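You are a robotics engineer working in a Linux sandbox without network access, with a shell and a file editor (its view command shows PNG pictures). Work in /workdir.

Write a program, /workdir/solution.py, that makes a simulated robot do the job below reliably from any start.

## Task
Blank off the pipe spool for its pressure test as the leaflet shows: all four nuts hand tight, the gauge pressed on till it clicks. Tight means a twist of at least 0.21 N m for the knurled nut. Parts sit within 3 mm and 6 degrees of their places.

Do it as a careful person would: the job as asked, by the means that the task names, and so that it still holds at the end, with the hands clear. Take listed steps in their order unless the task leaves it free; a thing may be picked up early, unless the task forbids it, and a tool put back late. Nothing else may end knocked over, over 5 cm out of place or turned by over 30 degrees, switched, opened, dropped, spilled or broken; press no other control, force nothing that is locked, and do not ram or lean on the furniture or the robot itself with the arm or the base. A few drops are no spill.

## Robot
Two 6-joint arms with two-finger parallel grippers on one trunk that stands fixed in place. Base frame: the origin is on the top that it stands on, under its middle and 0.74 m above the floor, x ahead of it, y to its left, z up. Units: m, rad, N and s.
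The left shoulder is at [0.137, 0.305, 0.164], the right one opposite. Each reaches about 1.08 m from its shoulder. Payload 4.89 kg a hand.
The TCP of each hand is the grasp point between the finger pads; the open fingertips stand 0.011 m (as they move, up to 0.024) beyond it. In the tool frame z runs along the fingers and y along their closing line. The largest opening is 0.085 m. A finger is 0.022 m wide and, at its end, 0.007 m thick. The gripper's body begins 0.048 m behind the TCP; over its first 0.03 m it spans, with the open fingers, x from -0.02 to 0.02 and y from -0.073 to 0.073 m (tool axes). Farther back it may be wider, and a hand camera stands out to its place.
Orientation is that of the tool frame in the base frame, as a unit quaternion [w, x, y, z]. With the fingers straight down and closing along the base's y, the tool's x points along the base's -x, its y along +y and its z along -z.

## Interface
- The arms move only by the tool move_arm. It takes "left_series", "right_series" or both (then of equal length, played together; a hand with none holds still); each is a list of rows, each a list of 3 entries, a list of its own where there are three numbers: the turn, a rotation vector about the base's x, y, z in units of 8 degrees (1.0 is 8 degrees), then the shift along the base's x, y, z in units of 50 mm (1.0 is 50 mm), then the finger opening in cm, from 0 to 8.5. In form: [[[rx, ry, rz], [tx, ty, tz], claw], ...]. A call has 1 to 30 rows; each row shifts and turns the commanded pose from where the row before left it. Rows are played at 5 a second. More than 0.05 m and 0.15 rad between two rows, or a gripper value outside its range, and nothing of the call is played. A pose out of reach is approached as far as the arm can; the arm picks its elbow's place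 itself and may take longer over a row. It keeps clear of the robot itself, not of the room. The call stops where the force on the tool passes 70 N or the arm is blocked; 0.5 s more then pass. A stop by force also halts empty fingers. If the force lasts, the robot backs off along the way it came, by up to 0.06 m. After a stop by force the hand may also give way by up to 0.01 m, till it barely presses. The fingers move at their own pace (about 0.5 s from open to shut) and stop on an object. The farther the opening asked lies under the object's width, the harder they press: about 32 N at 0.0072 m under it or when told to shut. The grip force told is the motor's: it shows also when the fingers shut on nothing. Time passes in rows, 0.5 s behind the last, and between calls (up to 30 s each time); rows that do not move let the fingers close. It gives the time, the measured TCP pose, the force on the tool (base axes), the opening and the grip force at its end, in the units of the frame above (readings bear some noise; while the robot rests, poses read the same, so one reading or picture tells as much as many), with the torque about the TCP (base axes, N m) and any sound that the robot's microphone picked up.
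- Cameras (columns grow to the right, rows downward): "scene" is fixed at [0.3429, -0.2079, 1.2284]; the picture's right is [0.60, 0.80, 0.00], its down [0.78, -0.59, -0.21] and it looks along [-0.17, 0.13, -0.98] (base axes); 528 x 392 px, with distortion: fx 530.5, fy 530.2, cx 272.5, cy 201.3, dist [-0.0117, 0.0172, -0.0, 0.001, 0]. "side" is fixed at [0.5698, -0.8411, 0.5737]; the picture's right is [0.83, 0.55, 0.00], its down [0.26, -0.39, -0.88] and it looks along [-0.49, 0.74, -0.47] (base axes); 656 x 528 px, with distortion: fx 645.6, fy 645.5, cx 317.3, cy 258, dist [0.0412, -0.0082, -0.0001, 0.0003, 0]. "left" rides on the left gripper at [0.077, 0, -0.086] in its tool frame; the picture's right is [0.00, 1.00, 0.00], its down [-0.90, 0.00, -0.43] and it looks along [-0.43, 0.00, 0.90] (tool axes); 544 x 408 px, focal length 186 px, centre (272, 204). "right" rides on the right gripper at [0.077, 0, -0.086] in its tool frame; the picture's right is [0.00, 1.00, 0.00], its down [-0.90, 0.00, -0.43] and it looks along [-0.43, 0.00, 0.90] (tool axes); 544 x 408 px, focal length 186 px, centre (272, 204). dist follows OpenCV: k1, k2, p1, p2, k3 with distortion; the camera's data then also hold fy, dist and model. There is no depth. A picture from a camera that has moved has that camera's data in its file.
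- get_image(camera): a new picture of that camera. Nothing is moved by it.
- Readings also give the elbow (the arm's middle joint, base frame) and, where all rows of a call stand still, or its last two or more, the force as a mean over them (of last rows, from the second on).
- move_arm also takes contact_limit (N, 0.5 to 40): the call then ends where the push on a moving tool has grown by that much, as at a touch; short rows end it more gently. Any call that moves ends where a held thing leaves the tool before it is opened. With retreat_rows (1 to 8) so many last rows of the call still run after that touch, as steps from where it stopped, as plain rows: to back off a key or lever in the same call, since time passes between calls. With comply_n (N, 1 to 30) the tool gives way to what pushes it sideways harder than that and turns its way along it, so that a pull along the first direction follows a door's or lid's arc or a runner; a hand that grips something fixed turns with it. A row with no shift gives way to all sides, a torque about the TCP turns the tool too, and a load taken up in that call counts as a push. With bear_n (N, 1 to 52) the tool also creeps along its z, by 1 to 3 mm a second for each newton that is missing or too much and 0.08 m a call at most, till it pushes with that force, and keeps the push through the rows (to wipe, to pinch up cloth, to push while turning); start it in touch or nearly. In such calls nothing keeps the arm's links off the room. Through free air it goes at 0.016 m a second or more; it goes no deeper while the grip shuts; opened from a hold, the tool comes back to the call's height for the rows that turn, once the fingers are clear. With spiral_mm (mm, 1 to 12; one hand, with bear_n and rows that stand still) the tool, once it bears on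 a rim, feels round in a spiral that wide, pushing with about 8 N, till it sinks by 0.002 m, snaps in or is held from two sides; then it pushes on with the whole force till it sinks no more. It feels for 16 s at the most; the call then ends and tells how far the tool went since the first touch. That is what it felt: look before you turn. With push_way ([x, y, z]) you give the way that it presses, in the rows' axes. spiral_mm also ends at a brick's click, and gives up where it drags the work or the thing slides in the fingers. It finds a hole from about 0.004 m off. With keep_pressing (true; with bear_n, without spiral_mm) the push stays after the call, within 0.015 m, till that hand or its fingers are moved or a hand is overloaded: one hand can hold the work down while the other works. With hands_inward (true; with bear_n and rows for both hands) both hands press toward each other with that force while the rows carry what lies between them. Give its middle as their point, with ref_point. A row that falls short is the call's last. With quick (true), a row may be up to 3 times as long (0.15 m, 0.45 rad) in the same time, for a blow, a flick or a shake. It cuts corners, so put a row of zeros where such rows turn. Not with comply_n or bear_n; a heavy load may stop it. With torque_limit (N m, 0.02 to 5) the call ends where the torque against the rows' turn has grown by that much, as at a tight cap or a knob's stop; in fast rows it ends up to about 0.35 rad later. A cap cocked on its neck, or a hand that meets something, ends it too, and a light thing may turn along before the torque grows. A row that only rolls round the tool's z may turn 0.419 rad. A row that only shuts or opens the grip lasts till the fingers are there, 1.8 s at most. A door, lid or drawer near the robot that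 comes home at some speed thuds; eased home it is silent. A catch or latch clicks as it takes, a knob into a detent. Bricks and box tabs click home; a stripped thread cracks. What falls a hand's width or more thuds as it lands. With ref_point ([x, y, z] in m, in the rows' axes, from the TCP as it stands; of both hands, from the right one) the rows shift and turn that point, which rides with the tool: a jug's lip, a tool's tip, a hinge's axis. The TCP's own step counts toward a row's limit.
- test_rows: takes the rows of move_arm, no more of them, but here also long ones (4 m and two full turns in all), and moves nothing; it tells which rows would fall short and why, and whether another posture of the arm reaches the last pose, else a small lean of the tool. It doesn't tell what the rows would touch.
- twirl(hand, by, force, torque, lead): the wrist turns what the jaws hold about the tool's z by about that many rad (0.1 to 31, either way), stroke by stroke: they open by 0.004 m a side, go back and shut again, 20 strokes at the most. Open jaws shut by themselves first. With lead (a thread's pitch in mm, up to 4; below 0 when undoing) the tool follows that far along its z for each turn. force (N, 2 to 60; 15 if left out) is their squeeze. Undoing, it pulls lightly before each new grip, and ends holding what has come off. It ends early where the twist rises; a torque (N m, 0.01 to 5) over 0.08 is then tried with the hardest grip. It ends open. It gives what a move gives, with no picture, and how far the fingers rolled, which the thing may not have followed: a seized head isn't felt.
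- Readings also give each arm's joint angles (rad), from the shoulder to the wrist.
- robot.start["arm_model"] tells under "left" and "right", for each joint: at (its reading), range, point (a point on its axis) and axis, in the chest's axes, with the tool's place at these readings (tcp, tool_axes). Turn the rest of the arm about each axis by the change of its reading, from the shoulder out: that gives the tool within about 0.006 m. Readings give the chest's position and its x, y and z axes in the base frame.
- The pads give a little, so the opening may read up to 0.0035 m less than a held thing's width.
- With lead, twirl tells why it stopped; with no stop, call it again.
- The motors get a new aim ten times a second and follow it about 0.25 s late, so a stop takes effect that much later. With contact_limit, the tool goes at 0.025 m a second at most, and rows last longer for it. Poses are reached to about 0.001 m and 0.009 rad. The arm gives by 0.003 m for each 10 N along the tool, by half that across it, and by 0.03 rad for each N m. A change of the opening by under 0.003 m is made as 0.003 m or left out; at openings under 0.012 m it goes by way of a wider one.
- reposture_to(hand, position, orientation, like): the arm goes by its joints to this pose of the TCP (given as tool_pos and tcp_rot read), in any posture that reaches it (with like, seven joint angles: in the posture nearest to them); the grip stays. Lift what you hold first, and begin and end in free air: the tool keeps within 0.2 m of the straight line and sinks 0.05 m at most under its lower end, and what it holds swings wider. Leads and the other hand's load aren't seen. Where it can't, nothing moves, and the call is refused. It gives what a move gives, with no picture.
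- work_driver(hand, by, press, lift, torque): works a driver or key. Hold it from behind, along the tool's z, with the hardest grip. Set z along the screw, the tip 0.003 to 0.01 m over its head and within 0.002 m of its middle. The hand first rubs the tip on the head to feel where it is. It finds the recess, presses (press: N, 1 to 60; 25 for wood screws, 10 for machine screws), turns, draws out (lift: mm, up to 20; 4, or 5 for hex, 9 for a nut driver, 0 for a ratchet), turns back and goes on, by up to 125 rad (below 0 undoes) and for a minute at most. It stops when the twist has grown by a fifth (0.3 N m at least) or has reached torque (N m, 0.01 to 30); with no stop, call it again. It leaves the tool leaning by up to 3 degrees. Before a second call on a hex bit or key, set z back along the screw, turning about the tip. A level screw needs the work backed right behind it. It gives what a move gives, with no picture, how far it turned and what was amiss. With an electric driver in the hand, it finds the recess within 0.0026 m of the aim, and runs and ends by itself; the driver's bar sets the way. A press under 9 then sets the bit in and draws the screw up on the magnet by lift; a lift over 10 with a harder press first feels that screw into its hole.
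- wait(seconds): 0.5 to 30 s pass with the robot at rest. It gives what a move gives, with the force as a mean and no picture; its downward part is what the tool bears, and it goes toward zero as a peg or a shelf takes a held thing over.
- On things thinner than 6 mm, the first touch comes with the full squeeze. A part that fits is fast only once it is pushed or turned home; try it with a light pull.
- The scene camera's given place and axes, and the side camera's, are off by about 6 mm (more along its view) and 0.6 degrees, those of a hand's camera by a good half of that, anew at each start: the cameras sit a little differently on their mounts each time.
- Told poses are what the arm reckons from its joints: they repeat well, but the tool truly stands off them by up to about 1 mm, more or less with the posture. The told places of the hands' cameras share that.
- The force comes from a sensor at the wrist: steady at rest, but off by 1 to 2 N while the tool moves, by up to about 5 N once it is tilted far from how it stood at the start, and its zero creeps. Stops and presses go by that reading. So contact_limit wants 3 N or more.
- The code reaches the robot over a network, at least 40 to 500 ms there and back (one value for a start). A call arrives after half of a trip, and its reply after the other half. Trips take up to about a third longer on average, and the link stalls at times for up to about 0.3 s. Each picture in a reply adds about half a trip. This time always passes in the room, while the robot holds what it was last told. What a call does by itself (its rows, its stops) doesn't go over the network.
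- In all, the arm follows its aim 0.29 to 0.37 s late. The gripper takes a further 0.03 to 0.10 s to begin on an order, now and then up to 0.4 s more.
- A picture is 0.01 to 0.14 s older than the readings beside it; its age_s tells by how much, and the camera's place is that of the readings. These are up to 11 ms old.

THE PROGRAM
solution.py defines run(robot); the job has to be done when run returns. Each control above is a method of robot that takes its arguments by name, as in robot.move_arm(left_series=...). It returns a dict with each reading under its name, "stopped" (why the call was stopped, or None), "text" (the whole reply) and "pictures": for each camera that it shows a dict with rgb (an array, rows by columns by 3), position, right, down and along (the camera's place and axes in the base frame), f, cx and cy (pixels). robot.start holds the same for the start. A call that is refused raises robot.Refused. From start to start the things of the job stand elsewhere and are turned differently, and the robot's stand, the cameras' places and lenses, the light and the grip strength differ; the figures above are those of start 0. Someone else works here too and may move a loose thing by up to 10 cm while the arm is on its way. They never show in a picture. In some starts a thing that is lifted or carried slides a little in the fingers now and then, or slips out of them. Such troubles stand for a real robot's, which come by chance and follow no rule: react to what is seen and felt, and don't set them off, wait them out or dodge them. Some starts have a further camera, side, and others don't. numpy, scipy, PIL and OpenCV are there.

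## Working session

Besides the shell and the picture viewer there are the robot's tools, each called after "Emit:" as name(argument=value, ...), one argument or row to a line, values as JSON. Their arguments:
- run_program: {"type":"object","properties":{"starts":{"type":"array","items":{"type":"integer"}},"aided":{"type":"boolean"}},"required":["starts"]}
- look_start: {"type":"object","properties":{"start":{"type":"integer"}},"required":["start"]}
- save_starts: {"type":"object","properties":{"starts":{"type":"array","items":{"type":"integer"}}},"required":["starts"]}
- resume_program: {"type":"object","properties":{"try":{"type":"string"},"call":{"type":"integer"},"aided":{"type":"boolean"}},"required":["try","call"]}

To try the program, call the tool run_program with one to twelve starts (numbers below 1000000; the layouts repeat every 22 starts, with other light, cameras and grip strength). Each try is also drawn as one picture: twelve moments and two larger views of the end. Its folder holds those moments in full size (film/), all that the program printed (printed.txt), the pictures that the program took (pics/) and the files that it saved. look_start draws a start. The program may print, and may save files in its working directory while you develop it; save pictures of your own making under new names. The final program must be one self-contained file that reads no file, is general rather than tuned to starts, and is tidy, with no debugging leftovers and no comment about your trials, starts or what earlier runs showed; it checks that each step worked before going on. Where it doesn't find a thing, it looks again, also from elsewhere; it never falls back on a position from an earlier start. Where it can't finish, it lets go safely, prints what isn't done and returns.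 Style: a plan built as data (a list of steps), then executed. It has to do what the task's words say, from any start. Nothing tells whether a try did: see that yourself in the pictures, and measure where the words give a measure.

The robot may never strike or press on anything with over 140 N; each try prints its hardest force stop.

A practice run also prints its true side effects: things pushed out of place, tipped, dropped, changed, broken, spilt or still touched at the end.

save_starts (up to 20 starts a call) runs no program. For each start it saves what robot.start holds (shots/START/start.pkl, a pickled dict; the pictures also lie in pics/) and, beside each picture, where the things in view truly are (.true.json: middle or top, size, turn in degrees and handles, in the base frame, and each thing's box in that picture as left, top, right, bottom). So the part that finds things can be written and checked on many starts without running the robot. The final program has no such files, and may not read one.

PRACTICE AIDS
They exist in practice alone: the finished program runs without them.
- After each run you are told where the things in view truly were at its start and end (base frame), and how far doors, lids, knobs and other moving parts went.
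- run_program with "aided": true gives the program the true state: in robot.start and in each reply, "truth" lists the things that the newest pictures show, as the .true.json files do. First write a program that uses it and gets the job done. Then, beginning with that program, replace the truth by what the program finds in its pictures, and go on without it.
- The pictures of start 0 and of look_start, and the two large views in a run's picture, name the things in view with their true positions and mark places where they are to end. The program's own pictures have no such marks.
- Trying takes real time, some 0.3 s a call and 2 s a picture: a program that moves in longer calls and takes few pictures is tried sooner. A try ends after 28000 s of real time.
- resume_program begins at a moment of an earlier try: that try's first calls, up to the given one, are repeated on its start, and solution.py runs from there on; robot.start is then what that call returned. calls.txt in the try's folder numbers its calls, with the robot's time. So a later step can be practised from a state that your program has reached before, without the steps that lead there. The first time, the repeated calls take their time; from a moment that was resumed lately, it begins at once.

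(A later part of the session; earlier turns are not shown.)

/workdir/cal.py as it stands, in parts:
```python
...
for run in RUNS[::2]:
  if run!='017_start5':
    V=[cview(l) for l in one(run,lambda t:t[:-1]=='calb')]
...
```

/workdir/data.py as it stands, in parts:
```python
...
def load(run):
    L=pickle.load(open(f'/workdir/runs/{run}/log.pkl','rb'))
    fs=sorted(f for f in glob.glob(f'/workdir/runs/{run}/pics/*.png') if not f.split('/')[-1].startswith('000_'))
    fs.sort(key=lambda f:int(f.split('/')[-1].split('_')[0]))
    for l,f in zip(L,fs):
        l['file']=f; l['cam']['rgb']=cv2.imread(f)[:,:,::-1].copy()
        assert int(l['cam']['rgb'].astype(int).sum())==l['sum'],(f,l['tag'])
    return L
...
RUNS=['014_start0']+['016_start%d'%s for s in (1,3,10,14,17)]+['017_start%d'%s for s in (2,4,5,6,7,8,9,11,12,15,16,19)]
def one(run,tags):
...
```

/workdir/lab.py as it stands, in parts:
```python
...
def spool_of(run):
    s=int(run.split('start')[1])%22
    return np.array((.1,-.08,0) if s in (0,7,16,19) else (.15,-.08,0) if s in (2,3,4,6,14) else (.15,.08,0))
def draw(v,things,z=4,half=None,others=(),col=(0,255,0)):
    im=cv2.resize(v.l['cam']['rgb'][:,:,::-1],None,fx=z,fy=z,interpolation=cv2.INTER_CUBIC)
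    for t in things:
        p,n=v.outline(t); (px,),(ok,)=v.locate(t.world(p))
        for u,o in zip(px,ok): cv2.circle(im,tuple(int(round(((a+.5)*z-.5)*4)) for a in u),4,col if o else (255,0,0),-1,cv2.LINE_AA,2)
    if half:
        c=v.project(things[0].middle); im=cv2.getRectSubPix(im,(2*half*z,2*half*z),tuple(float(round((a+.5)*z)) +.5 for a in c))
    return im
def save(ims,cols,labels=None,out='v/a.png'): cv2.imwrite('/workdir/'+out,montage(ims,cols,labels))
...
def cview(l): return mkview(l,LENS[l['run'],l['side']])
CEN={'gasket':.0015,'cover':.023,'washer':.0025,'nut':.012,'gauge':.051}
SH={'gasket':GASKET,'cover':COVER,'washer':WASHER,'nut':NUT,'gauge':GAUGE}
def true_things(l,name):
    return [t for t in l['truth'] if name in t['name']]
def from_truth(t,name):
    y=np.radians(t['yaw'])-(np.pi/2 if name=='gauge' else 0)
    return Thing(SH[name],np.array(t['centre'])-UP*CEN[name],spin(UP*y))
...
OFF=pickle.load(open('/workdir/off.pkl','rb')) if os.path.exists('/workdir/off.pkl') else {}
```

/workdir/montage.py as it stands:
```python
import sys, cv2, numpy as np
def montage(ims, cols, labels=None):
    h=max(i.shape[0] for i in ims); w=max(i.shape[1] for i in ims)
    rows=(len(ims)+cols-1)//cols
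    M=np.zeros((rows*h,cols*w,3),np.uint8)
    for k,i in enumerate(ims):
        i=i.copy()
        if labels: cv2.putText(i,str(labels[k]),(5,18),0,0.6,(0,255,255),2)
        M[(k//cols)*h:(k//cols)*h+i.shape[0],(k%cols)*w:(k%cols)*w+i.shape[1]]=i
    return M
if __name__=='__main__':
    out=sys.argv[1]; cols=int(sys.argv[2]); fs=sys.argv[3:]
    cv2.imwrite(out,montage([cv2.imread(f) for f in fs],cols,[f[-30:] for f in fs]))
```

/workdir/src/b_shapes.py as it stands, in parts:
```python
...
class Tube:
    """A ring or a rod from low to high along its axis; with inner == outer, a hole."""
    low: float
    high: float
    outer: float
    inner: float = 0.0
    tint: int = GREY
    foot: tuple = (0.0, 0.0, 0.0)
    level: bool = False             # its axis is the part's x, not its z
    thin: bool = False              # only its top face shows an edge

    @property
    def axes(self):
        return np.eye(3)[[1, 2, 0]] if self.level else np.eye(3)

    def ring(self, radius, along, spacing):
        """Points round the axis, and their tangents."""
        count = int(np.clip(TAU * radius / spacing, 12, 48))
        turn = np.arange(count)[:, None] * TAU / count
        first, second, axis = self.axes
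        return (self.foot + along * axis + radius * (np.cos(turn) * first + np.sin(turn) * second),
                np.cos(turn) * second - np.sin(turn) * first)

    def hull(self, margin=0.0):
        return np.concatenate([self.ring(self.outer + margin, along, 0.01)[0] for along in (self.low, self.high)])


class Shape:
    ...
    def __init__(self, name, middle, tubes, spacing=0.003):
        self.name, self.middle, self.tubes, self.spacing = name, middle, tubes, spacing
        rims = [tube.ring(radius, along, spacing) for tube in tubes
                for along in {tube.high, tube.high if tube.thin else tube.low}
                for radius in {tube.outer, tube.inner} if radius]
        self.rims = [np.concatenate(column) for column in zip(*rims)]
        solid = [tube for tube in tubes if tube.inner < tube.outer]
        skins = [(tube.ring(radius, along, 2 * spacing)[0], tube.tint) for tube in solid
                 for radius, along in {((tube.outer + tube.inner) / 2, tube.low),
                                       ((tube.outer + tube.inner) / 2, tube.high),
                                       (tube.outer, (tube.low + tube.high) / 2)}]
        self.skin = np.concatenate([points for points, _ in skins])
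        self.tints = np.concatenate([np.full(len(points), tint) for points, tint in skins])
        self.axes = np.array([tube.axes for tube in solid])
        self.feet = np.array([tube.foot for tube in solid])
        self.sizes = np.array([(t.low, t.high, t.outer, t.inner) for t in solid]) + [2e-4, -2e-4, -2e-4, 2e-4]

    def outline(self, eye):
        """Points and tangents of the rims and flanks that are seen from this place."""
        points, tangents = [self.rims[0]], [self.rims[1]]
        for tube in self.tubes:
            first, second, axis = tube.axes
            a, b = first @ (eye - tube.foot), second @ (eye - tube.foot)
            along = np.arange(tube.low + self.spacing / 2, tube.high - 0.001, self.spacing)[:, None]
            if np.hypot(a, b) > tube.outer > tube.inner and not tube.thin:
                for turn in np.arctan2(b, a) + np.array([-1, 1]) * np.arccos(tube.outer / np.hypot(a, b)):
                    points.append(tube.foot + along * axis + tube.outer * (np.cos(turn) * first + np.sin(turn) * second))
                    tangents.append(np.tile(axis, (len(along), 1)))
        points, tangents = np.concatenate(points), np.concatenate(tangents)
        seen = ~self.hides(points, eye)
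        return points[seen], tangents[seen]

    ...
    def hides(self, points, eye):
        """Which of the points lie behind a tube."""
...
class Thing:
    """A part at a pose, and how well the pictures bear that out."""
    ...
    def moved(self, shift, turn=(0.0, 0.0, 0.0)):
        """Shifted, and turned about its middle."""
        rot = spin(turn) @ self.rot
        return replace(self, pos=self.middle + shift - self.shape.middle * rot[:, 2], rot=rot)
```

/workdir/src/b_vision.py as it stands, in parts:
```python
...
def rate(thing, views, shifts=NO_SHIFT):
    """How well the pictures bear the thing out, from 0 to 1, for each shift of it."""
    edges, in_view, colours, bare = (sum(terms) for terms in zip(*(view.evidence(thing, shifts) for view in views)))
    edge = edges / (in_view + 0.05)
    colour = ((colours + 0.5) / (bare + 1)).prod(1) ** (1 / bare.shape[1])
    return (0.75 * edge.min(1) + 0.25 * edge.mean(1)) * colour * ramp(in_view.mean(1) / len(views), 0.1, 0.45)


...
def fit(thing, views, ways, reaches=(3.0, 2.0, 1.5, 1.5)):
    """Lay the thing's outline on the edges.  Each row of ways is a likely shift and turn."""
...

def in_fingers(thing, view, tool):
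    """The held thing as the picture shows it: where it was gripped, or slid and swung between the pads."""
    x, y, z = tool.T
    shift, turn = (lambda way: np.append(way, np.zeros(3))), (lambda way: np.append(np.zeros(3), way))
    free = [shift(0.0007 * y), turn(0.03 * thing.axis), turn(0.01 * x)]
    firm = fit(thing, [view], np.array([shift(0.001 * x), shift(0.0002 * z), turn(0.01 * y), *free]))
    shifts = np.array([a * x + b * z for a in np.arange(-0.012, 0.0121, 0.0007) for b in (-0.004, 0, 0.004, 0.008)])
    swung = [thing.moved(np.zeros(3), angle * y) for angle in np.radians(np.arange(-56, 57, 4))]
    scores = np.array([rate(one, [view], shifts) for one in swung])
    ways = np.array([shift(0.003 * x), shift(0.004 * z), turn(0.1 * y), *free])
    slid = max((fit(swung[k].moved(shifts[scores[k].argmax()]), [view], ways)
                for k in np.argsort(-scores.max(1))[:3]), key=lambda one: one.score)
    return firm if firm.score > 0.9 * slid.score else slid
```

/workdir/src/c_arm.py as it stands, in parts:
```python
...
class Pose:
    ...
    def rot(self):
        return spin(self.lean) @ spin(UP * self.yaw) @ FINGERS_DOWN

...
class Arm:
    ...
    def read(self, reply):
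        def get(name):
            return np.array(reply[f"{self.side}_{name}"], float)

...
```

```bash
cd /workdir && python - <<'E'
s=open('src/b_shapes.py').read()
s=s.replace("# only its top face shows an edge","# its flank shows only from well to the side")
a=s.index('        rims = [tube.ring('); b=s.index('        solid = [')
s=s[:a]+'''        self.rims = [{along: [tube.ring(radius, along, spacing) for radius in {tube.outer, tube.inner} if radius]
                      for along in (tube.low, tube.high)} for tube in tubes]
'''+s[b:]
a=s.index('        points, tangents = [self.rims[0]]'); b=s.index('        seen = ~self.hides(points, eye)')
s=s[:a]+'''        lines = []
        for tube, rims in zip(self.tubes, self.rims):
            first, second, axis = tube.axes
            a, b, c = tube.axes @ (eye - tube.foot)
            aside = np.hypot(a, b)
            if tube.thin and (tube.high - tube.low) * aside < 0.017 * (aside ** 2 + c ** 2):
                lines += rims[tube.high if c > 0 else tube.low]
                continue
            lines += sum(rims.values(), [])
            along = np.arange(tube.low + self.spacing / 2, tube.high - 0.001, self.spacing)[:, None]
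            for side in (-1, 1) if aside > tube.outer > tube.inner else ():
                turn = np.arctan2(b, a) + side * np.arccos(tube.outer / aside)
                lines.append((tube.foot + along * axis + tube.outer * (np.cos(turn) * first + np.sin(turn) * second),
                              np.tile(axis, (len(along), 1))))
        points, tangents = (np.concatenate(column) for column in zip(*lines))
'''+s[b:]
s=s.replace("        self.axes = np.array([tube.axes for tube in solid])","        self.radius = max(tube.outer for tube in tubes)\n        self.axes = np.array([tube.axes for tube in solid])")
open('src/b_shapes.py','w').write(s)
s=open('src/b_vision.py').read()
a=s.index('def in_fingers')
s=s[:a]+'''def in_fingers(thing, view, tool):
    """The held thing as the picture shows it: slid across the pads, or swung between them too."""
    def best(twists, depths, sizes):
        shifts = np.array([a * x + b * z for a in np.arange(-0.009, 0.0091, 0.0006) for b in depths])
        swung = [thing.moved(np.zeros(3), np.radians(twist) * y) for twist in twists]
        scores = np.array([rate(one, [view], shifts) for one in swung])
        ways = np.kron(np.eye(2), tool.T) * np.array(sizes)[:, None]
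        return max((fit(swung[k].moved(shifts[scores[k].argmax()]), [view], ways, (1.5, 1.5, 1.2))
                    for k in np.argsort(-scores.max(1))[:3]), key=lambda one: one.score)

    x, y, z = tool.T
    large = thing.shape.radius > 0.02
    firm = best([0], [0.0], [0.001, 0.0005, 0.0002, 0.01, 0.01, 0.02])
    loose = best(range(-56, 57, 4) if large else range(-20, 21, 4), [0.0, 0.004, 0.008] if large else [0.0],
                 [0.002, 0.0007, 0.002 if large else 0.0002, 0.02, 0.05, 0.03])
    firm.alt = loose
    return firm
'''
open('src/b_vision.py','w').write(s)
E
cat > t_hand.py <<'E'
from lab import *
import re
from collections import defaultdict
D=defaultdict(list); ims=[];lab=[]
for run in RUNS:
    L=one(run,lambda t:t.split('_')[-1] in('hov','grip','lift','pre','near'))
    for l in L:
        name=re.sub(r'\d','',l['tag'].split('_')[0]); ph=l['tag'].split('_')[1]
        TT=true_things(l,name)
        if ph=='hov': held=None; continue
        if not TT or (run=='017_start5' and name in('nut','gauge')): continue
        T=min(TT,key=lambda t:np.linalg.norm(t['centre']-l['pos']))
        off=OFF[run,l['side']][0]-spool_of(run)
        if ph=='grip':
            t=from_truth(T,name); t.pos=t.pos-(t.rot[:,0]*.001 if name=='gauge' else 0); held=(l['rot'].T@(t.pos+off-l['pos']),l['rot'].T@t.rot); T0=T
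            if name!='gasket': held[0][1]=0
        if held is None or np.linalg.norm(T['centre']-l['pos'])>.06 or T0['tilt']>2: continue
        v=cview(l); t0=Thing(SH[name],l['pos']+l['rot']@held[0],l['rot']@held[1])
        f=in_fingers(t0,v,l['rot'])
        def err(t): return (t.pos+CEN[name]*t.axis+(t.rot[:,0]*.001 if name=='gauge' else 0)-T['centre']-off)@l['rot']*1000
        mv=-err(t0); a=f.alt; slid=abs(mv).max()>1.6 or T['tilt']>2
        if not slid: D[name,ph].append([*err(f),np.degrees(f.tilt),f.score,a.score/f.score])
        if slid or abs(err(f)[0])>1.4 or a.score/f.score>1.25:
            print(run[9:],l['tag'],'SLID' if slid else '    ','mv',mv.round(1),T['tilt'],'| firm',err(f).round(1),'%.0f %.2f'%(np.degrees(f.tilt),f.score),'| loose',err(a).round(1),'%.0f %.2f'%(np.degrees(a.tilt),a.score))
            if not slid: ims.append(cv2.resize(draw(v,[f],4,{'washer':40,'nut':40}.get(name,100)),(280,280),interpolation=cv2.INTER_AREA)); lab.append(run[9:]+l['tag'])
for k,a in sorted(D.items()): a=np.array(a); print(k,len(a),'med',np.median(a,0),'sd',a.std(0)[:3],'minscore %.2f maxratio %.2f'%(a[:,4].min(),a[:,5].max()))
save(ims[:24],6,lab)
E
time python t_hand.py
```

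```text
0 gasket_lift SLID mv [13.   0.5  5.9] 27 | firm [-6.5 -0.4 -5.9] 0 0.04 | loose [-4.7 -0.6 -5.8] 24 0.08
0 gasket_pre SLID mv [12.2  0.   6.1] 27 | firm [-5.   0.1 -6.1] 0 0.04 | loose [-6.3  0.1  1.7] 16 0.08
0 gasket_near SLID mv [12.3  0.1  6.5] 27 | firm [-5.8  0.  -6.5] 0 0.05 | loose [-9.7 -0.1 -2. ] 0 0.06
0 washer2_near      mv [-0.1  1.   0.2] 1 | firm [ 0.1 -0.7 -0.2] 0 0.21 | loose [-1.2 -1.  -0.2] 9 0.27
0 washer3_pre SLID mv [0.2 0.5 2.2] 1 | firm [ 0.4 -0.3 -2.2] 0 0.30 | loose [ 0.2 -0.  -2.2] 4 0.34
0 washer3_near SLID mv [-0.1  0.8  2.5] 1 | firm [ 1.3 -0.7 -2.5] 0 0.26 | loose [ 1.2 -0.5 -2.5] 3 0.28
0 nut0_lift      mv [-0.2  0.2  0.3] 0 | firm [-0.2 -0.1 -0.3] 0 0.26 | loose [-0.3 -0.1 -0.3] 3 0.32
0 nut1_grip      mv [-0.  1.  0.] 0 | firm [ 2.4 -1.1 -0. ] 0 0.00 | loose [-3.  -1.1 -0.3] 20 0.00
0 nut1_lift      mv [0.5 1.1 0.4] 0 | firm [-0.7 -1.1 -0.4] 0 0.19 | loose [ 0.2 -0.6 -0.4] 3 0.30
0 nut1_near      mv [0.3 1.  0.3] 0 | firm [-0.1 -0.9 -0.3] 0 0.16 | loose [-0.1 -0.4 -0.3] 7 0.26
0 nut2_lift      mv [0.3 1.1 0. ] 0 | firm [-0.2 -1.1  0. ] 0 0.17 | loose [ 0.4 -0.7 -0. ] 3 0.26
0 nut2_pre      mv [ 0.7  0.2 -0.2] 0 | firm [-0.4  0.   0.2] 0 0.21 | loose [-0.4  0.3  0.2] 4 0.26
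0 gauge_grip      mv [ 0.  -1.3 -0. ] 0 | firm [-1.4  0.8  0. ] 0 0.28 | loose [-1.8  0.9  0.7] 1 0.30
0 gauge_pre      mv [ 0.5 -0.9 -0.5] 0 | firm [-1.4  0.9  0.5] 0 0.15 | loose [-3.8  0.8  4.1] 0 0.19
1 nut0_lift      mv [-0.3 -0.   0.1] 0 | firm [ 1.3  0.1 -0.1] 0 0.22 | loose [ 1.1  0.1 -0.1] 4 0.28
1 nut1_grip      mv [-0.   0.2  0. ] 0 | firm [ 0.3 -0.1 -0. ] 0 0.24 | loose [ 0.3 -0.1 -0. ] 3 0.31
1 nut1_pre      mv [0.1 0.9 0.1] 0 | firm [ 0.2 -0.7 -0.1] 0 0.27 | loose [ 0.2 -0.6 -0.1] 4 0.39
1 nut1_near      mv [ 0.3  1.  -0.2] 0 | firm [ 0.8 -0.9  0.2] 0 0.27 | loose [ 0.7 -0.7  0.2] 4 0.35
1 nut2_grip      mv [0.  0.3 0. ] 0 | firm [-0.2 -0.4  0. ] 0 0.23 | loose [ 0.1 -0.4  0. ] 3 0.30
3 washer3_grip      mv [ 0.  -0.6 -0. ] 0 | firm [-0.3  0.3  0. ] 0 0.35 | loose [-0.4  0.1  0. ] 4 0.46
10 gasket_pre      mv [0.4 0.2 0.8] 0 | firm [-1.6 -0.1 -0.8] 0 0.45 | loose [-1.3 -0.3 -1.3] 0 0.49
10 washer2_grip      mv [-0.   0.9 -0. ] 0 | firm [-0.1 -0.8  0. ] 0 0.24 | loose [-0.4 -0.4  0. ] 8 0.35
10 washer2_grip      mv [0.  0.8 0. ] 0 | firm [ 0.4 -0.6  0. ] 0 0.25 | loose [-0.4 -0.4  0. ] 7 0.32
14 gasket_grip      mv [-0. -0. -0.] 0 | firm [-0.3 -0.3 -0. ] 0 0.39 | loose [ 0.2 -0.2 -1.2] 0 0.50
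14 gasket_lift SLID mv [-0.  -0.5  1.1] 3 | firm [ 0.2  0.5 -1.1] 0 0.28 | loose [ 0.2  0.4 -0.9] 1 0.34
14 gasket_pre SLID mv [-0.6 -0.1  1.6] 3 | firm [ 0.2 -0.  -1.6] 0 0.32 | loose [ 0.3 -0.1 -1.3] 1 0.38
14 gasket_near SLID mv [-0.4 -0.1  1.5] 3 | firm [-0.1 -0.1 -1.5] 0 0.26 | loose [-0.2 -0.2 -1. ] 1 0.29
14 washer2_lift      mv [-0.2  0.4 -0.5] 1 | firm [-1.4 -0.4  0.5] 0 0.29 | loose [-1.3 -0.5  0.5] 20 0.35
14 gauge_lift      mv [-0.3  0.2 -0.5] 1 | firm [-1.5 -0.3  0.5] 0 0.24 | loose [-2.9 -0.1  3.5] 1 0.30
14 gauge_pre      mv [ 0.3 -0.  -0.5] 1 | firm [-2.1 -0.   0.5] 0 0.15 | loose [-3.6 -0.1  3.8] 0 0.20
14 gauge_near      mv [ 0.2 -0.  -0.7] 1 | firm [-2.6 -0.2  0.7] 1 0.14 | loose [-1.3  0.1  1. ] 2 0.14
17 gasket_grip      mv [ 0.  0. -0.] 1 | firm [-0.8  0.3 -0. ] 0 0.25 | loose [-0.2  0.6 -1.7] 1 0.54
17 gasket_near      mv [ 0.   0.4 -0.1] 1 | firm [-0.5 -0.4  0.1] 0 0.27 | loose [ 0.2 -0.2 -1.1] 4 0.36
17 cover_lift SLID mv [-2.4  1.1  4. ] 26 | firm [-3.  -0.9 -4. ] 0 0.02 | loose [-0.  -0.5 -3.1] 24 0.28
17 cover_pre SLID mv [-3.1  1.2  6. ] 15 | firm [ 2.  -1.1 -6. ] 0 0.10 | loose [ 1.2 -0.4 -1.2] 15 0.36
17 cover_near SLID mv [-2.9  1.3  6.8] 2 | firm [ 4.4 -0.9 -6.8] 0 0.13 | loose [ 0.5 -0.4 -0.9] 2 0.47
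17 nut1_pre      mv [ 0.2  0.5 -0.4] 0 | firm [ 0.5 -0.5  0.4] 0 0.20 | loose [ 0.3 -0.7  0.4] 3 0.25
17 nut2_pre      mv [-0.6  0.8 -0.1] 0 | firm [ 0.9 -0.7  0.1] 0 0.18 | loose [ 1.  -0.6  0.1] 3 0.23
2 gasket_near      mv [ 0.2 -0.3  0. ] 1 | firm [-0.6  0.1 -0. ] 0 0.31 | loose [ 0.1  0.2 -1. ] 0 0.41
2 nut1_grip      mv [-0.  -0.6 -0. ] 1 | firm [-1.2  0.5  0. ] 0 0.22 | loose [-0.3  0.3 -0. ] 4 0.28
2 nut1_lift      mv [ 0.1 -1.4 -0.6] 1 | firm [-0.3  1.4  0.6] 0 0.13 | loose [-0.1  0.9  0.6] 3 0.26
2 nut2_lift      mv [ 0.4 -0.4 -0.5] 0 | firm [-0.1  0.1  0.5] 0 0.26 | loose [-0.2  0.   0.5] 3 0.32
2 nut2_near      mv [ 0.1  0.1 -0.3] 0 | firm [-0.5 -0.4  0.3] 0 0.21 | loose [-0.6 -0.5  0.3] 2 0.27
2 nut3_grip      mv [ 0.  -0.5  0. ] 0 | firm [-1.2  0.5  0. ] 0 0.22 | loose [-0.5  0.1  0. ] 3 0.31
2 nut3_lift      mv [ 0.1 -0.8 -0.4] 0 | firm [-0.9  0.7  0.4] 0 0.19 | loose [-0.6  0.3  0.4] 3 0.31
2 nut3_pre      mv [-0.3 -0.1  0.2] 1 | firm [-0.8 -0.  -0.2] 1 0.18 | loose [-0.2 -0.3 -0.2] 3 0.27
2 gauge_grip      mv [ 0.  -0.2 -0. ] 0 | firm [-1.6 -0.1 -0. ] 0 0.29 | loose [-1.4 -0.2 -0.5] 0 0.32
2 gauge_pre      mv [ 0.2 -0.8 -0.8] 0 | firm [-1.5  0.4  0.8] 0 0.25 | loose [-1.5  0.4  0.9] 0 0.25
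2 gauge_near      mv [ 0.3 -0.4 -0.4] 0 | firm [-1.7  0.1  0.4] 0 0.22 | loose [-1.8  0.2  0.8] 0 0.22
4 gasket_grip      mv [-0. -0.  0.] 0 | firm [-1.3 -0.3 -0. ] 0 0.32 | loose [-0.1 -0.3 -1.4] 0 0.48
4 cover_grip      mv [ 0.   0.4 -0. ] 0 | firm [-0.2 -0.4 -0.1] 0 0.37 | loose [ 0.3 -0.3 -1.3] 0 0.48
4 cover_lift      mv [-0.3  0.2 -0.3] 0 | firm [ 0.1 -0.1  0.2] 0 0.34 | loose [ 0.3 -0.2 -0.9] 0 0.44
4 cover_pre      mv [-0.1  0.4  0.1] 0 | firm [ 0.1 -0.3 -0.2] 0 0.35 | loose [ 0.3 -0.2 -1.2] 0 0.45
4 cover_near      mv [-0.   0.5 -0.3] 0 | firm [-0.3 -0.4  0.2] 0 0.34 | loose [ 0.1 -0.3 -1.1] 0 0.46
4 washer1_near      mv [-0.9 -0.7  0.1] 2 | firm [ 0.7  0.4 -0.1] 0 0.24 | loose [ 0.4  0.1 -0.1] 2 0.35
4 nut0_grip      mv [-0.   0.1 -0. ] 0 | firm [-0.2  0.1  0. ] 0 0.19 | loose [ 0.3  0.3 -0. ] 3 0.28
4 nut0_lift      mv [ 0.4  0.7 -0.5] 0 | firm [-0.5 -0.8  0.5] 0 0.18 | loose [-0.2 -0.3  0.5] 3 0.27
4 nut0_pre      mv [ 0.2  0.1 -0.4] 0 | firm [-0.5 -0.2  0.4] 0 0.18 | loose [-0.2  0.1  0.4] 3 0.26
4 nut0_near      mv [0.1 0.2 0.3] 0 | firm [-0.6 -0.2 -0.3] 0 0.14 | loose [ 0.4 -0.  -0.3] 3 0.21
4 nut1_lift      mv [-0.2  0.8  0. ] 0 | firm [ 0.5 -0.6 -0. ] 0 0.19 | loose [ 0.5 -0.3 -0. ] 4 0.25
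4 nut1_pre      mv [-0.2  0.6  0.2] 0 | firm [ 0.4 -0.4 -0.2] 0 0.24 | loose [ 0.3 -0.4 -0.2] 3 0.32
4 nut1_near      mv [-0.2  0.6 -0.3] 0 | firm [ 0.3 -0.4  0.3] 0 0.15 | loose [ 0.3 -0.1  0.3] 1 0.20
4 nut2_pre      mv [ 1.1 -0.1  0. ] 1 | firm [-0.2  0.2  0. ] 0 0.27 | loose [-0.3  0.1 -0. ] 3 0.35
4 nut2_near      mv [ 0.   0.1 -0.4] 1 | firm [ 0.9 -0.   0.4] 0 0.24 | loose [ 0.8 -0.1  0.4] 3 0.30
4 nut3_lift      mv [-0.8 -0.4  0.6] 0 | firm [ 1.1  0.5 -0.6] 0 0.25 | loose [ 0.9  0.6 -0.6] 3 0.32
4 nut3_pre      mv [ 0.1  0.1 -0.5] 0 | firm [-0.9  0.   0.5] 0 0.24 | loose [-0.4  0.1  0.5] 2 0.31
4 gauge_pre      mv [-0.1  0.9  0.8] 1 | firm [ 0.1 -0.6 -0.8] 0 0.13 | loose [-1.7 -0.6  2.7] 1 0.19
5 cover_grip      mv [-0.   0.5 -0. ] 0 | firm [ 0.1 -0.1 -0. ] 0 0.29 | loose [ 0.8  0.5 -1.1] 0 0.45
5 cover_lift SLID mv [-1.1  0.4  6.4] 48 | firm [-4.3 -0.1 -6.4] 0 -0.00 | loose [ 1.   0.2 -1.4] 48 0.18
5 cover_pre SLID mv [-1.6  0.2  6.8] 16 | firm [ 4.6  0.1 -6.8] 0 0.08 | loose [ 1.   0.4 -1.7] 14 0.15
5 cover_near SLID mv [-1.6  0.2  6.8] 0 | firm [ 5.6 -0.1 -6.8] 0 0.06 | loose [-0.   0.8  0.7] 3 0.28
5 washer0_grip      mv [-0.  0.  0.] 1 | firm [6. 0. 0.] 0 0.21 | loose [ 5.2  0.1 -0. ] 8 0.25
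5 washer0_lift      mv [-0.6  0.2 -0. ] 1 | firm [ 9.3 -0.5  0. ] 0 0.21 | loose [ 7.7 -0.3 -0. ] 10 0.28
5 washer0_pre      mv [-0.2 -0.4  0.5] 1 | firm [ 8.8  0.3 -0.5] 0 0.15 | loose [ 4.9  0.4 -0.5] 4 0.17
5 washer0_near      mv [-0.6 -0.7  0.2] 1 | firm [ 6.4  0.7 -0.2] 0 0.17 | loose [ 6.1  0.6 -0.2] 5 0.21
5 washer1_grip      mv [ 0.   0.2 -0. ] 1 | firm [ 6.6 -0.3 -0. ] 0 0.19 | loose [ 8.2 -0.2  0. ] 12 0.21
5 washer1_lift      mv [ 0.1 -0.2  0.8] 1 | firm [ 8.9  0.1 -0.8] 0 0.24 | loose [ 8.4  0.1 -0.8] 4 0.26
5 washer1_pre      mv [ 0.3 -0.3  1.1] 1 | firm [ 5.2  0.2 -1.1] 0 0.15 | loose [ 8.7  0.2 -1.1] 7 0.20
5 washer1_near      mv [-0.6 -0.3  0.5] 1 | firm [ 5.8  0.4 -0.5] 0 0.17 | loose [ 9.2  0.5 -0.5] 5 0.20
5 washer2_grip      mv [0.  0.2 0. ] 1 | firm [ 6.7 -0.   0. ] 0 0.23 | loose [6.1 0.  0. ] 7 0.26
5 washer2_lift      mv [-0.1  0.3  0.6] 1 | firm [ 8.6 -0.3 -0.6] 0 0.22 | loose [ 7.2 -0.2 -0.6] 12 0.26
5 washer2_pre      mv [-0.   0.1  1. ] 1 | firm [ 6.9 -0.1 -1. ] 0 0.17 | loose [ 8.  -0.2 -1. ] 11 0.21
5 washer2_near      mv [-0.3 -0.2  0.3] 1 | firm [ 9.2  0.1 -0.3] 0 0.17 | loose [ 7.6  0.2 -0.3] 11 0.23
5 washer3_grip      mv [ 0.  -0.9 -0. ] 2 | firm [ 6.6  1.  -0. ] 0 0.24 | loose [ 8.3  1.  -0. ] 7 0.33
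5 washer3_lift      mv [ 0.  -0.2  0.6] 2 | firm [ 6.7  0.5 -0.6] 0 0.21 | loose [ 8.3  0.6 -0.6] 9 0.34
5 washer3_pre      mv [-0.5 -0.2  0.2] 2 | firm [ 9.8  0.2 -0.2] 0 0.20 | loose [ 8.5  0.4 -0.2] 10 0.29
5 washer3_near      mv [-0.2 -0.5  0.4] 2 | firm [ 9.7  0.5 -0.4] 0 0.24 | loose [ 8.4  0.6 -0.4] 10 0.30
6 gasket_grip      mv [-0. -0. -0.] 0 | firm [-0.6 -0.4 -0.1] 0 0.40 | loose [-0.2 -0.1 -1.1] 0 0.51
6 nut0_lift      mv [ 0.9 -0.7  0.5] 0 | firm [-1.5  0.6 -0.5] 0 0.12 | loose [-0.4  0.4 -0.5] 4 0.25
6 nut2_grip      mv [-0.   0.8  0. ] 0 | firm [-0.5 -0.9  0. ] 0 0.23 | loose [-0.2 -0.7 -0. ] 3 0.30
6 nut2_near      mv [ 0.2  0.7 -0.1] 0 | firm [-0.6 -0.7  0.1] 0 0.25 | loose [-0.6 -0.6  0.1] 3 0.34
6 nut3_lift      mv [ 0.2  0.1 -0. ] 0 | firm [-0.4 -0.2 -0. ] 0 0.28 | loose [-0.6 -0.3 -0. ] 3 0.36
7 gasket_lift SLID mv [11.   0.7  6. ] 35 | firm [-8.6 -0.7 -6. ] 0 0.03 | loose [-6.5 -0.9  2. ] 27 0.09
7 gasket_pre SLID mv [10.6 -0.1  5.8] 35 | firm [-13.7   0.1  -5.8] 0 0.00 | loose [-3.1  0.2  1.7] 36 0.08
7 gasket_near SLID mv [10.3  0.4  6.5] 35 | firm [-10.5  -0.4  -6.5] 0 0.01 | loose [-4.3 -0.4  1.9] 44 0.06
7 washer0_pre      mv [0.3 0.2 0.3] 1 | firm [-1.6 -0.3 -0.3] 0 0.32 | loose [-1.5 -0.4 -0.3] 0 0.32
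7 washer1_grip      mv [0.  1.3 0. ] 2 | firm [-1.7 -0.8  0. ] 0 0.44 | loose [-1.6 -0.6  0. ] 0 0.47
7 washer1_lift      mv [-0.6  0.7 -0.5] 2 | firm [-0.8 -0.5  0.5] 0 0.22 | loose [-1.1 -0.2  0.5] 16 0.36
7 washer1_pre      mv [-0.   0.8 -0.3] 2 | firm [-1.2 -0.5  0.3] 0 0.26 | loose [-2.2 -0.2  0.3] 8 0.33
7 washer1_near      mv [-0.1  0.5 -0.4] 2 | firm [-2.2 -0.1  0.4] 0 0.32 | loose [-2.1  0.2  0.4] 4 0.39
7 washer3_pre SLID mv [2.4 1.3 0.1] 1 | firm [-1.5 -0.8 -0.1] 0 0.43 | loose [-1.6 -0.4 -0.1] 1 0.52
7 washer3_near SLID mv [2.1 0.9 0.1] 1 | firm [-1.3 -0.5 -0.1] 0 0.41 | loose [-1.3  0.  -0.1] 1 0.55
7 nut0_pre      mv [ 0.1 -0.8 -1.1] 0 | firm [-1.8  0.6  1.1] 0 0.17 | loose [-0.7  0.4  1.1] 4 0.27
7 nut1_pre      mv [-0.7 -0.6 -0.2] 1 | firm [0.2 0.4 0.2] 0 0.22 | loose [0.1 0.2 0.2] 2 0.30
7 nut2_grip SLID mv [-0.  -1.9  0. ] 0 | firm [-0.6  1.8  0. ] 0 0.21 | loose [-0.1  1.3 -0. ] 3 0.30
7 nut2_lift      mv [ 0.5 -0.7  0.2] 0 | firm [-0.4  0.4 -0.2] 0 0.27 | loose [-0.2  0.2 -0.2] 3 0.35
7 nut3_grip      mv [ 0.  -0.9  0. ] 0 | firm [-0.3  0.6  0. ] 0 0.26 | loose [-0.   0.4  0. ] 3 0.40
7 nut3_lift SLID mv [ 0.2 -1.8 -0.4] 0 | firm [-1.2  1.6  0.4] 0 0.21 | loose [-0.6  1.2  0.4] 3 0.33
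7 gauge_grip      mv [ 0.  -0.8 -0. ] 0 | firm [-1.6  0.6 -0. ] 0 0.28 | loose [-1.1  0.4 -0.8] 1 0.33
7 gauge_lift      mv [ 0.4 -1.2 -0. ] 0 | firm [-1.7  0.9 -0. ] 0 0.27 | loose [-3.4  1.1  3.5] 1 0.28
8 gasket_lift      mv [0.4 0.5 0.5] 0 | firm [ 0.9 -0.4 -0.5] 0 0.20 | loose [ 0.9 -0.4 -0.4] 4 0.31
8 washer1_grip SLID mv [ 0.  -2.5  0. ] 0 | firm [-1.7  2.5  0. ] 0 0.06 | loose [-0.4  2.5  0. ] 12 0.06
8 nut0_near      mv [ 0.3  0.1 -0.6] 0 | firm [-1.4 -0.3  0.6] 0 0.30 | loose [-0.9 -0.3  0.6] 3 0.34
8 nut1_lift      mv [-0.   0.   0.1] 0 | firm [ 0.2 -0.2 -0.1] 0 0.25 | loose [ 0.4 -0.4 -0.1] 3 0.31
8 nut2_pre      mv [0.6 0.9 0.2] 0 | firm [ 1.  -0.8 -0.2] 0 0.22 | loose [ 1.  -0.6 -0.2] 3 0.31
8 nut2_near      mv [ 0.3  1.4 -0.1] 0 | firm [ 1.  -1.2  0.1] 0 0.21 | loose [ 0.7 -1.   0.1] 3 0.31
8 nut3_pre      mv [0.8 1.1 0.1] 0 | firm [-0.2 -1.2 -0.1] 0 0.27 | loose [ 0.1 -1.2 -0.1] 3 0.34
9 gasket_grip      mv [0. 0. 0.] 0 | firm [-1.4 -0.2 -0. ] 0 0.37 | loose [-0.8  0.  -1.1] 1 0.48
9 cover_pre      mv [1.2 0.1 0.2] 0 | firm [-0.9  0.2 -0.3] 0 0.33 | loose [-0.5  0.4 -1.3] 0 0.45
9 cover_near      mv [ 0.1 -0.2 -0.5] 0 | firm [-0.1  0.5  0.4] 0 0.35 | loose [ 0.3  0.8 -0.5] 0 0.45
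9 washer3_lift      mv [ 0.  -0.1  0.7] 1 | firm [-1.4 -0.  -0.7] 0 0.43 | loose [-1.3 -0.  -0.7] 3 0.48
9 nut1_pre      mv [ 0.3  0.6 -0.6] 0 | firm [ 0.4 -0.5  0.6] 0 0.31 | loose [ 0.3 -0.5  0.6] 3 0.40
9 nut2_lift      mv [-0.7  0.7  0.5] 0 | firm [ 1.5 -0.6 -0.5] 0 0.31 | loose [ 1.4 -0.7 -0.5] 4 0.34
11 nut2_grip      mv [-0.   1.2  0. ] 0 | firm [ 0.  -1.2  0. ] 0 0.19 | loose [ 0.6 -0.8 -0. ] 3 0.26
12 gasket_lift      mv [-0.2  0.7  0.5] 0 | firm [ 0.8 -0.6 -0.5] 0 0.19 | loose [ 0.8 -0.5 -0.8] 3 0.31
12 gasket_near      mv [-0.4  0.9 -0. ] 1 | firm [ 0.  -0.4 -0. ] 0 0.31 | loose [ 0.6 -0.4 -1.1] 1 0.54
12 cover_lift SLID mv [-1.2  0.9  1.4] 16 | firm [ 3.3 -0.9 -1.4] 0 0.05 | loose [ 0.1  0.1 -1.3] 15 0.39
12 cover_pre SLID mv [-1.5  0.3  0.8] 16 | firm [ 3.3 -0.5 -0.8] 0 0.09 | loose [ 0.9  0.1 -0.7] 18 0.17
12 cover_near SLID mv [-0.8  0.1  1.2] 8 | firm [-0.5 -0.2 -1.2] 0 0.10 | loose [ 0.4  0.6 -0.7] 8 0.42
15 gasket_pre      mv [ 0.6 -0.7  0. ] 1 | firm [-1.2  0.9 -0.1] 0 0.37 | loose [-0.7  0.8 -1. ] 1 0.52
15 nut2_grip      mv [-0.   0.1  0. ] 0 | firm [ 1.5 -0.1 -0. ] 0 0.19 | loose [ 0.6 -0.2 -0. ] 3 0.20
15 nut2_lift      mv [-0.2 -0.2 -0.5] 0 | firm [ 1.6 -0.1  0.5] 0 0.25 | loose [ 1.7 -0.2  0.5] 0 0.27
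16 gasket_lift SLID mv [11.7  1.3  6. ] 28 | firm [-13.  -1.  -6.] 0 0.04 | loose [-7.8 -1.2 -6.3] 20 0.07
16 gasket_pre SLID mv [11.2  1.4  6.2] 27 | firm [-4.6 -1.2 -6.2] 0 0.02 | loose [-3.3 -1.1 -6.3] 28 0.07
16 gasket_near SLID mv [10.7  1.   6.2] 27 | firm [-12.6  -0.9  -6.2] 0 0.02 | loose [-4.5 -0.7 -6.8] 11 0.04
16 washer2_pre      mv [ 0.6 -0.9 -0.1] 1 | firm [-1.6  0.8  0.1] 0 0.27 | loose [-1.6  1.   0.1] 3 0.28
16 nut0_grip      mv [-0.   0.1 -0. ] 0 | firm [ 0.6 -0.3 -0. ] 0 0.13 | loose [ 1.2 -0.3 -0. ] 7 0.20
16 nut0_lift      mv [ 0.5  0.2 -0.4] 0 | firm [-1.5 -0.1  0.4] 0 0.14 | loose [-0.1 -0.3  0.2] 16 0.17
16 nut2_pre      mv [ 0.1 -0.1 -0.5] 1 | firm [-0.9  0.1  0.5] 0 0.18 | loose [-0.9  0.1  0.5] 4 0.24
16 nut3_grip      mv [-0.   0.2 -0. ] 0 | firm [-0.2 -0.2  0. ] 0 0.21 | loose [-0.1  0.3 -0. ] 3 0.31
16 nut3_pre      mv [ 0.  -0.1 -0.3] 1 | firm [-0.6  0.3  0.3] 1 0.24 | loose [-0.7  0.5  0.3] 3 0.32
16 gauge_grip      mv [-0.  -0.3  0. ] 0 | firm [-1.4  0.5 -0. ] 0 0.27 | loose [-0.7  0.7 -1.2] 0 0.39
16 gauge_lift      mv [ 0.2  0.6 -0.6] 0 | firm [-1.5 -0.2  0.5] 0 0.32 | loose [-1.1 -0.  -0.2] 0 0.39
16 gauge_pre      mv [ 0.2  0.3 -0.7] 1 | firm [-1.6 -0.1  0.6] 0 0.23 | loose [-0.9 -0.2 -0.5] 1 0.34
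16 gauge_near      mv [ 0.3 -0.  -0.8] 1 | firm [-1.7  0.1  0.7] 0 0.19 | loose [-0.9  0.3 -0.4] 1 0.30
19 gasket_grip      mv [-0. -0. -0.] 1 | firm [-0.7  0.  -0. ] 0 0.40 | loose [-0.2 -0.1 -1.2] 1 0.57
('cover', 'grip') 18 med [ 0.07 -0.16 -0.09  0.13  0.42  1.12] sd [0.41 0.33 0.03] minscore 0.29 maxratio 1.55
('cover', 'lift') 15 med [ 0.16 -0.02 -0.04  0.16  0.37  1.07] sd [0.4  0.48 0.37] minscore 0.29 maxratio 1.30
('cover', 'near') 15 med [ 0.02 -0.1   0.    0.25  0.4   1.08] sd [0.38 0.42 0.33] minscore 0.34 maxratio 1.35
('cover', 'pre') 15 med [-0.06  0.03 -0.1   0.25  0.4   1.11] sd [0.37 0.41 0.31] minscore 0.33 maxratio 1.36
('gasket', 'grip') 18 med [-0.46  0.05 -0.05  0.15  0.47  1.15] sd [0.59 0.29 0.02] minscore 0.25 maxratio 2.19
('gasket', 'lift') 12 med [ 0.15  0.22 -0.52  0.14  0.37  1.09] sd [0.58 0.42 0.48] minscore 0.19 maxratio 1.62
('gasket', 'near') 12 med [-0.3   0.19 -0.32  0.17  0.44  1.1 ] sd [0.49 0.3  0.43] minscore 0.27 maxratio 1.77
('gasket', 'pre') 12 med [-0.28  0.22 -0.58  0.13  0.39  1.13] sd [0.72 0.4  0.49] minscore 0.28 maxratio 1.38
('gauge', 'grip') 13 med [-0.94 -0.18 -0.03  0.22  0.33  1.09] sd [0.49 0.54 0.02] minscore 0.21 maxratio 1.43
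('gauge', 'lift') 13 med [-0.54 -0.21  0.26  0.2   0.32  1.03] sd [0.7  0.42 0.29] minscore 0.19 maxratio 1.24
('gauge', 'near') 13 med [-0.93 -0.18  0.4   0.29  0.23  1.06] sd [0.63 0.52 0.26] minscore 0.14 maxratio 1.60
('gauge', 'pre') 13 med [-0.73 -0.18  0.47  0.27  0.25  1.12] sd [0.59 0.6  0.45] minscore 0.13 maxratio 1.49
('nut', 'grip') 51 med [ 0.12 -0.25 -0.    0.04  0.26  1.13] sd [0.68 0.5  0.01] minscore 0.00 maxratio 1.51
('nut', 'lift') 51 med [ 0.23 -0.18  0.08  0.05  0.25  1.17] sd [0.66 0.51 0.36] minscore 0.12 maxratio 2.08
('nut', 'near') 52 med [ 0.12 -0.18  0.08  0.23  0.25  1.09] sd [0.54 0.55 0.35] minscore 0.14 maxratio 1.62
('nut', 'pre') 52 med [ 0.2  -0.06  0.11  0.27  0.25  1.13] sd [0.68 0.47 0.36] minscore 0.17 maxratio 1.61
('washer', 'grip') 69 med [-0.09  0.05  0.01  0.05  0.41  1.07] sd [1.63 0.48 0.01] minscore 0.19 maxratio 1.47
('washer', 'lift') 59 med [-0.29 -0.1  -0.49  0.03  0.35  1.05] sd [2.26 0.45 0.37] minscore 0.21 maxratio 1.67
('washer', 'near') 57 med [-0.07  0.13 -0.39  0.25  0.37  1.04] sd [2.17 0.47 0.41] minscore 0.17 maxratio 1.44
('washer', 'pre') 57 med [-0.18  0.02 -0.39  0.25  0.37  1.05] sd [2.15 0.43 0.42] minscore 0.15 maxratio 1.47
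real	0m59.095s
user	0m58.783s
sys	0m0.958s
```

```bash
cd /workdir && cat > e.py <<'E'
from lab import *
for run in RUNS:
    L=pickle.load(open(f'runs/{run}/log.pkl','rb')); D={l['tag']:l for l in L}
    o=run[4:]
    for n in ('gasket','cover'):
        g=true_things(D[n+'_grip'],n)[0]; t=true_things(D[n+'_lift'],n); t=t[0] if t else dict(tilt=-1)
        c=g['centre']; o+='  %s %s dist to base %.3f tilt %d F %s'%(n,np.array(c[:2])*1000,np.hypot(c[0]-.06,abs(c[1])-.42)-(.043 if n=='gasket' else .065),t['tilt'],D[n+'_lift']['force'].round(0))
    if spool_of(run)[0]<.12: o+=' w3 '+str([(D[k]['force'].round(0).tolist(),round(float(np.arctan2(-D[k]['rot'][1,0],-D[k]['rot'][0,0])),2)) for k in ('washer3_lift','washer3_pre','washer3_near') if k in D])
    print(o)
E
python e.py
```

```text
start0  gasket [  34. -290.] dist to base 0.090 tilt 27 F [-0.  1.  0.]  cover [ 206. -312.] dist to base 0.117 tilt 0 F [-0.  1. -4.] w3 [([1.0, 0.0, -1.0], -0.24), ([0.0, 0.0, 0.0], -1.16), ([0.0, -0.0, 1.0], -1.17)]
start1  gasket [215. 289.] dist to base 0.160 tilt 0 F [-0.  0.  0.]  cover [ 43. 244.] dist to base 0.112 tilt 0 F [-0.  0. -5.]
start3  gasket [  85. -289.] dist to base 0.090 tilt 1 F [-0. -1. -0.]  cover [ 281. -211.] dist to base 0.239 tilt 0 F [-0. -1. -5.]
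start10  gasket [215. 284.] dist to base 0.163 tilt 0 F [ 0.  0. -0.]  cover [ 39. 236.] dist to base 0.120 tilt 0 F [ 0. -0. -5.]
start14  gasket [  84. -289.] dist to base 0.090 tilt 3 F [-0. -0. -1.]  cover [ 279. -276.] dist to base 0.197 tilt 0 F [ 0. -0. -5.]
start17  gasket [217. 282.] dist to base 0.166 tilt 1 F [ 0.  0. -0.]  cover [  9. 273.] dist to base 0.091 tilt 26 F [ 0.  0. -6.]
start2  gasket [  89. -285.] dist to base 0.095 tilt 1 F [ 0. -0. -1.]  cover [ 255. -262.] dist to base 0.186 tilt 0 F [ 0.  0. -5.]
start4  gasket [ 101. -269.] dist to base 0.113 tilt 9 F [ 0. -0. -1.]  cover [ 237. -358.] dist to base 0.123 tilt 0 F [ 0. -0. -5.]
start5  gasket [219. 295.] dist to base 0.159 tilt 0 F [-0.  0. -0.]  cover [ 24. 289.] dist to base 0.071 tilt 48 F [ 0.  0. -5.]
start6  gasket [  84. -289.] dist to base 0.090 tilt 1 F [-0.  0. -1.]  cover [ 272. -230.] dist to base 0.220 tilt 0 F [-0.  0. -5.]
start7  gasket [  35. -297.] dist to base 0.083 tilt 35 F [-0. -0. -1.]  cover [ 205. -217.] dist to base 0.184 tilt 0 F [-0.  0. -5.] w3 [([0.0, 0.0, -1.0], -0.11), ([0.0, 0.0, -1.0], -1.3), ([1.0, 1.0, 0.0], -1.29)]
start8  gasket [216. 288.] dist to base 0.161 tilt 0 F [-0. -0. -1.]  cover [ 18. 237.] dist to base 0.123 tilt 0 F [ 0.  0. -5.]
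start9  gasket [214. 279.] dist to base 0.166 tilt 0 F [-0. -1. -1.]  cover [ 36. 236.] dist to base 0.121 tilt 0 F [-0. -1. -6.]
start11  gasket [218. 288.] dist to base 0.163 tilt 0 F [-1. -0. -1.]  cover [ 51. 219.] dist to base 0.136 tilt 0 F [-0.  0. -5.]
start12  gasket [220. 284.] dist to base 0.167 tilt 0 F [ 0.  0. -0.]  cover [ 16. 265.] dist to base 0.096 tilt 16 F [-0.  0. -5.]
start15  gasket [217. 299.] dist to base 0.155 tilt 1 F [-0. -0. -0.]  cover [ 34. 252.] dist to base 0.105 tilt 0 F [-0. -0. -5.]
start16  gasket [  34. -289.] dist to base 0.091 tilt 28 F [-0.  0. -1.]  cover [ 199. -307.] dist to base 0.114 tilt 0 F [ 0.  0. -5.] w3 [([0.0, 0.0, -1.0], -3.14), ([0.0, 1.0, -0.0], 1.82), ([0.0, -0.0, 0.0], 1.82)]
start19  gasket [   5. -234.] dist to base 0.151 tilt 20 F [ 0. -0.  0.]  cover [ 266. -254.] dist to base 0.200 tilt 0 F [-0. -0. -6.] w3 []
```

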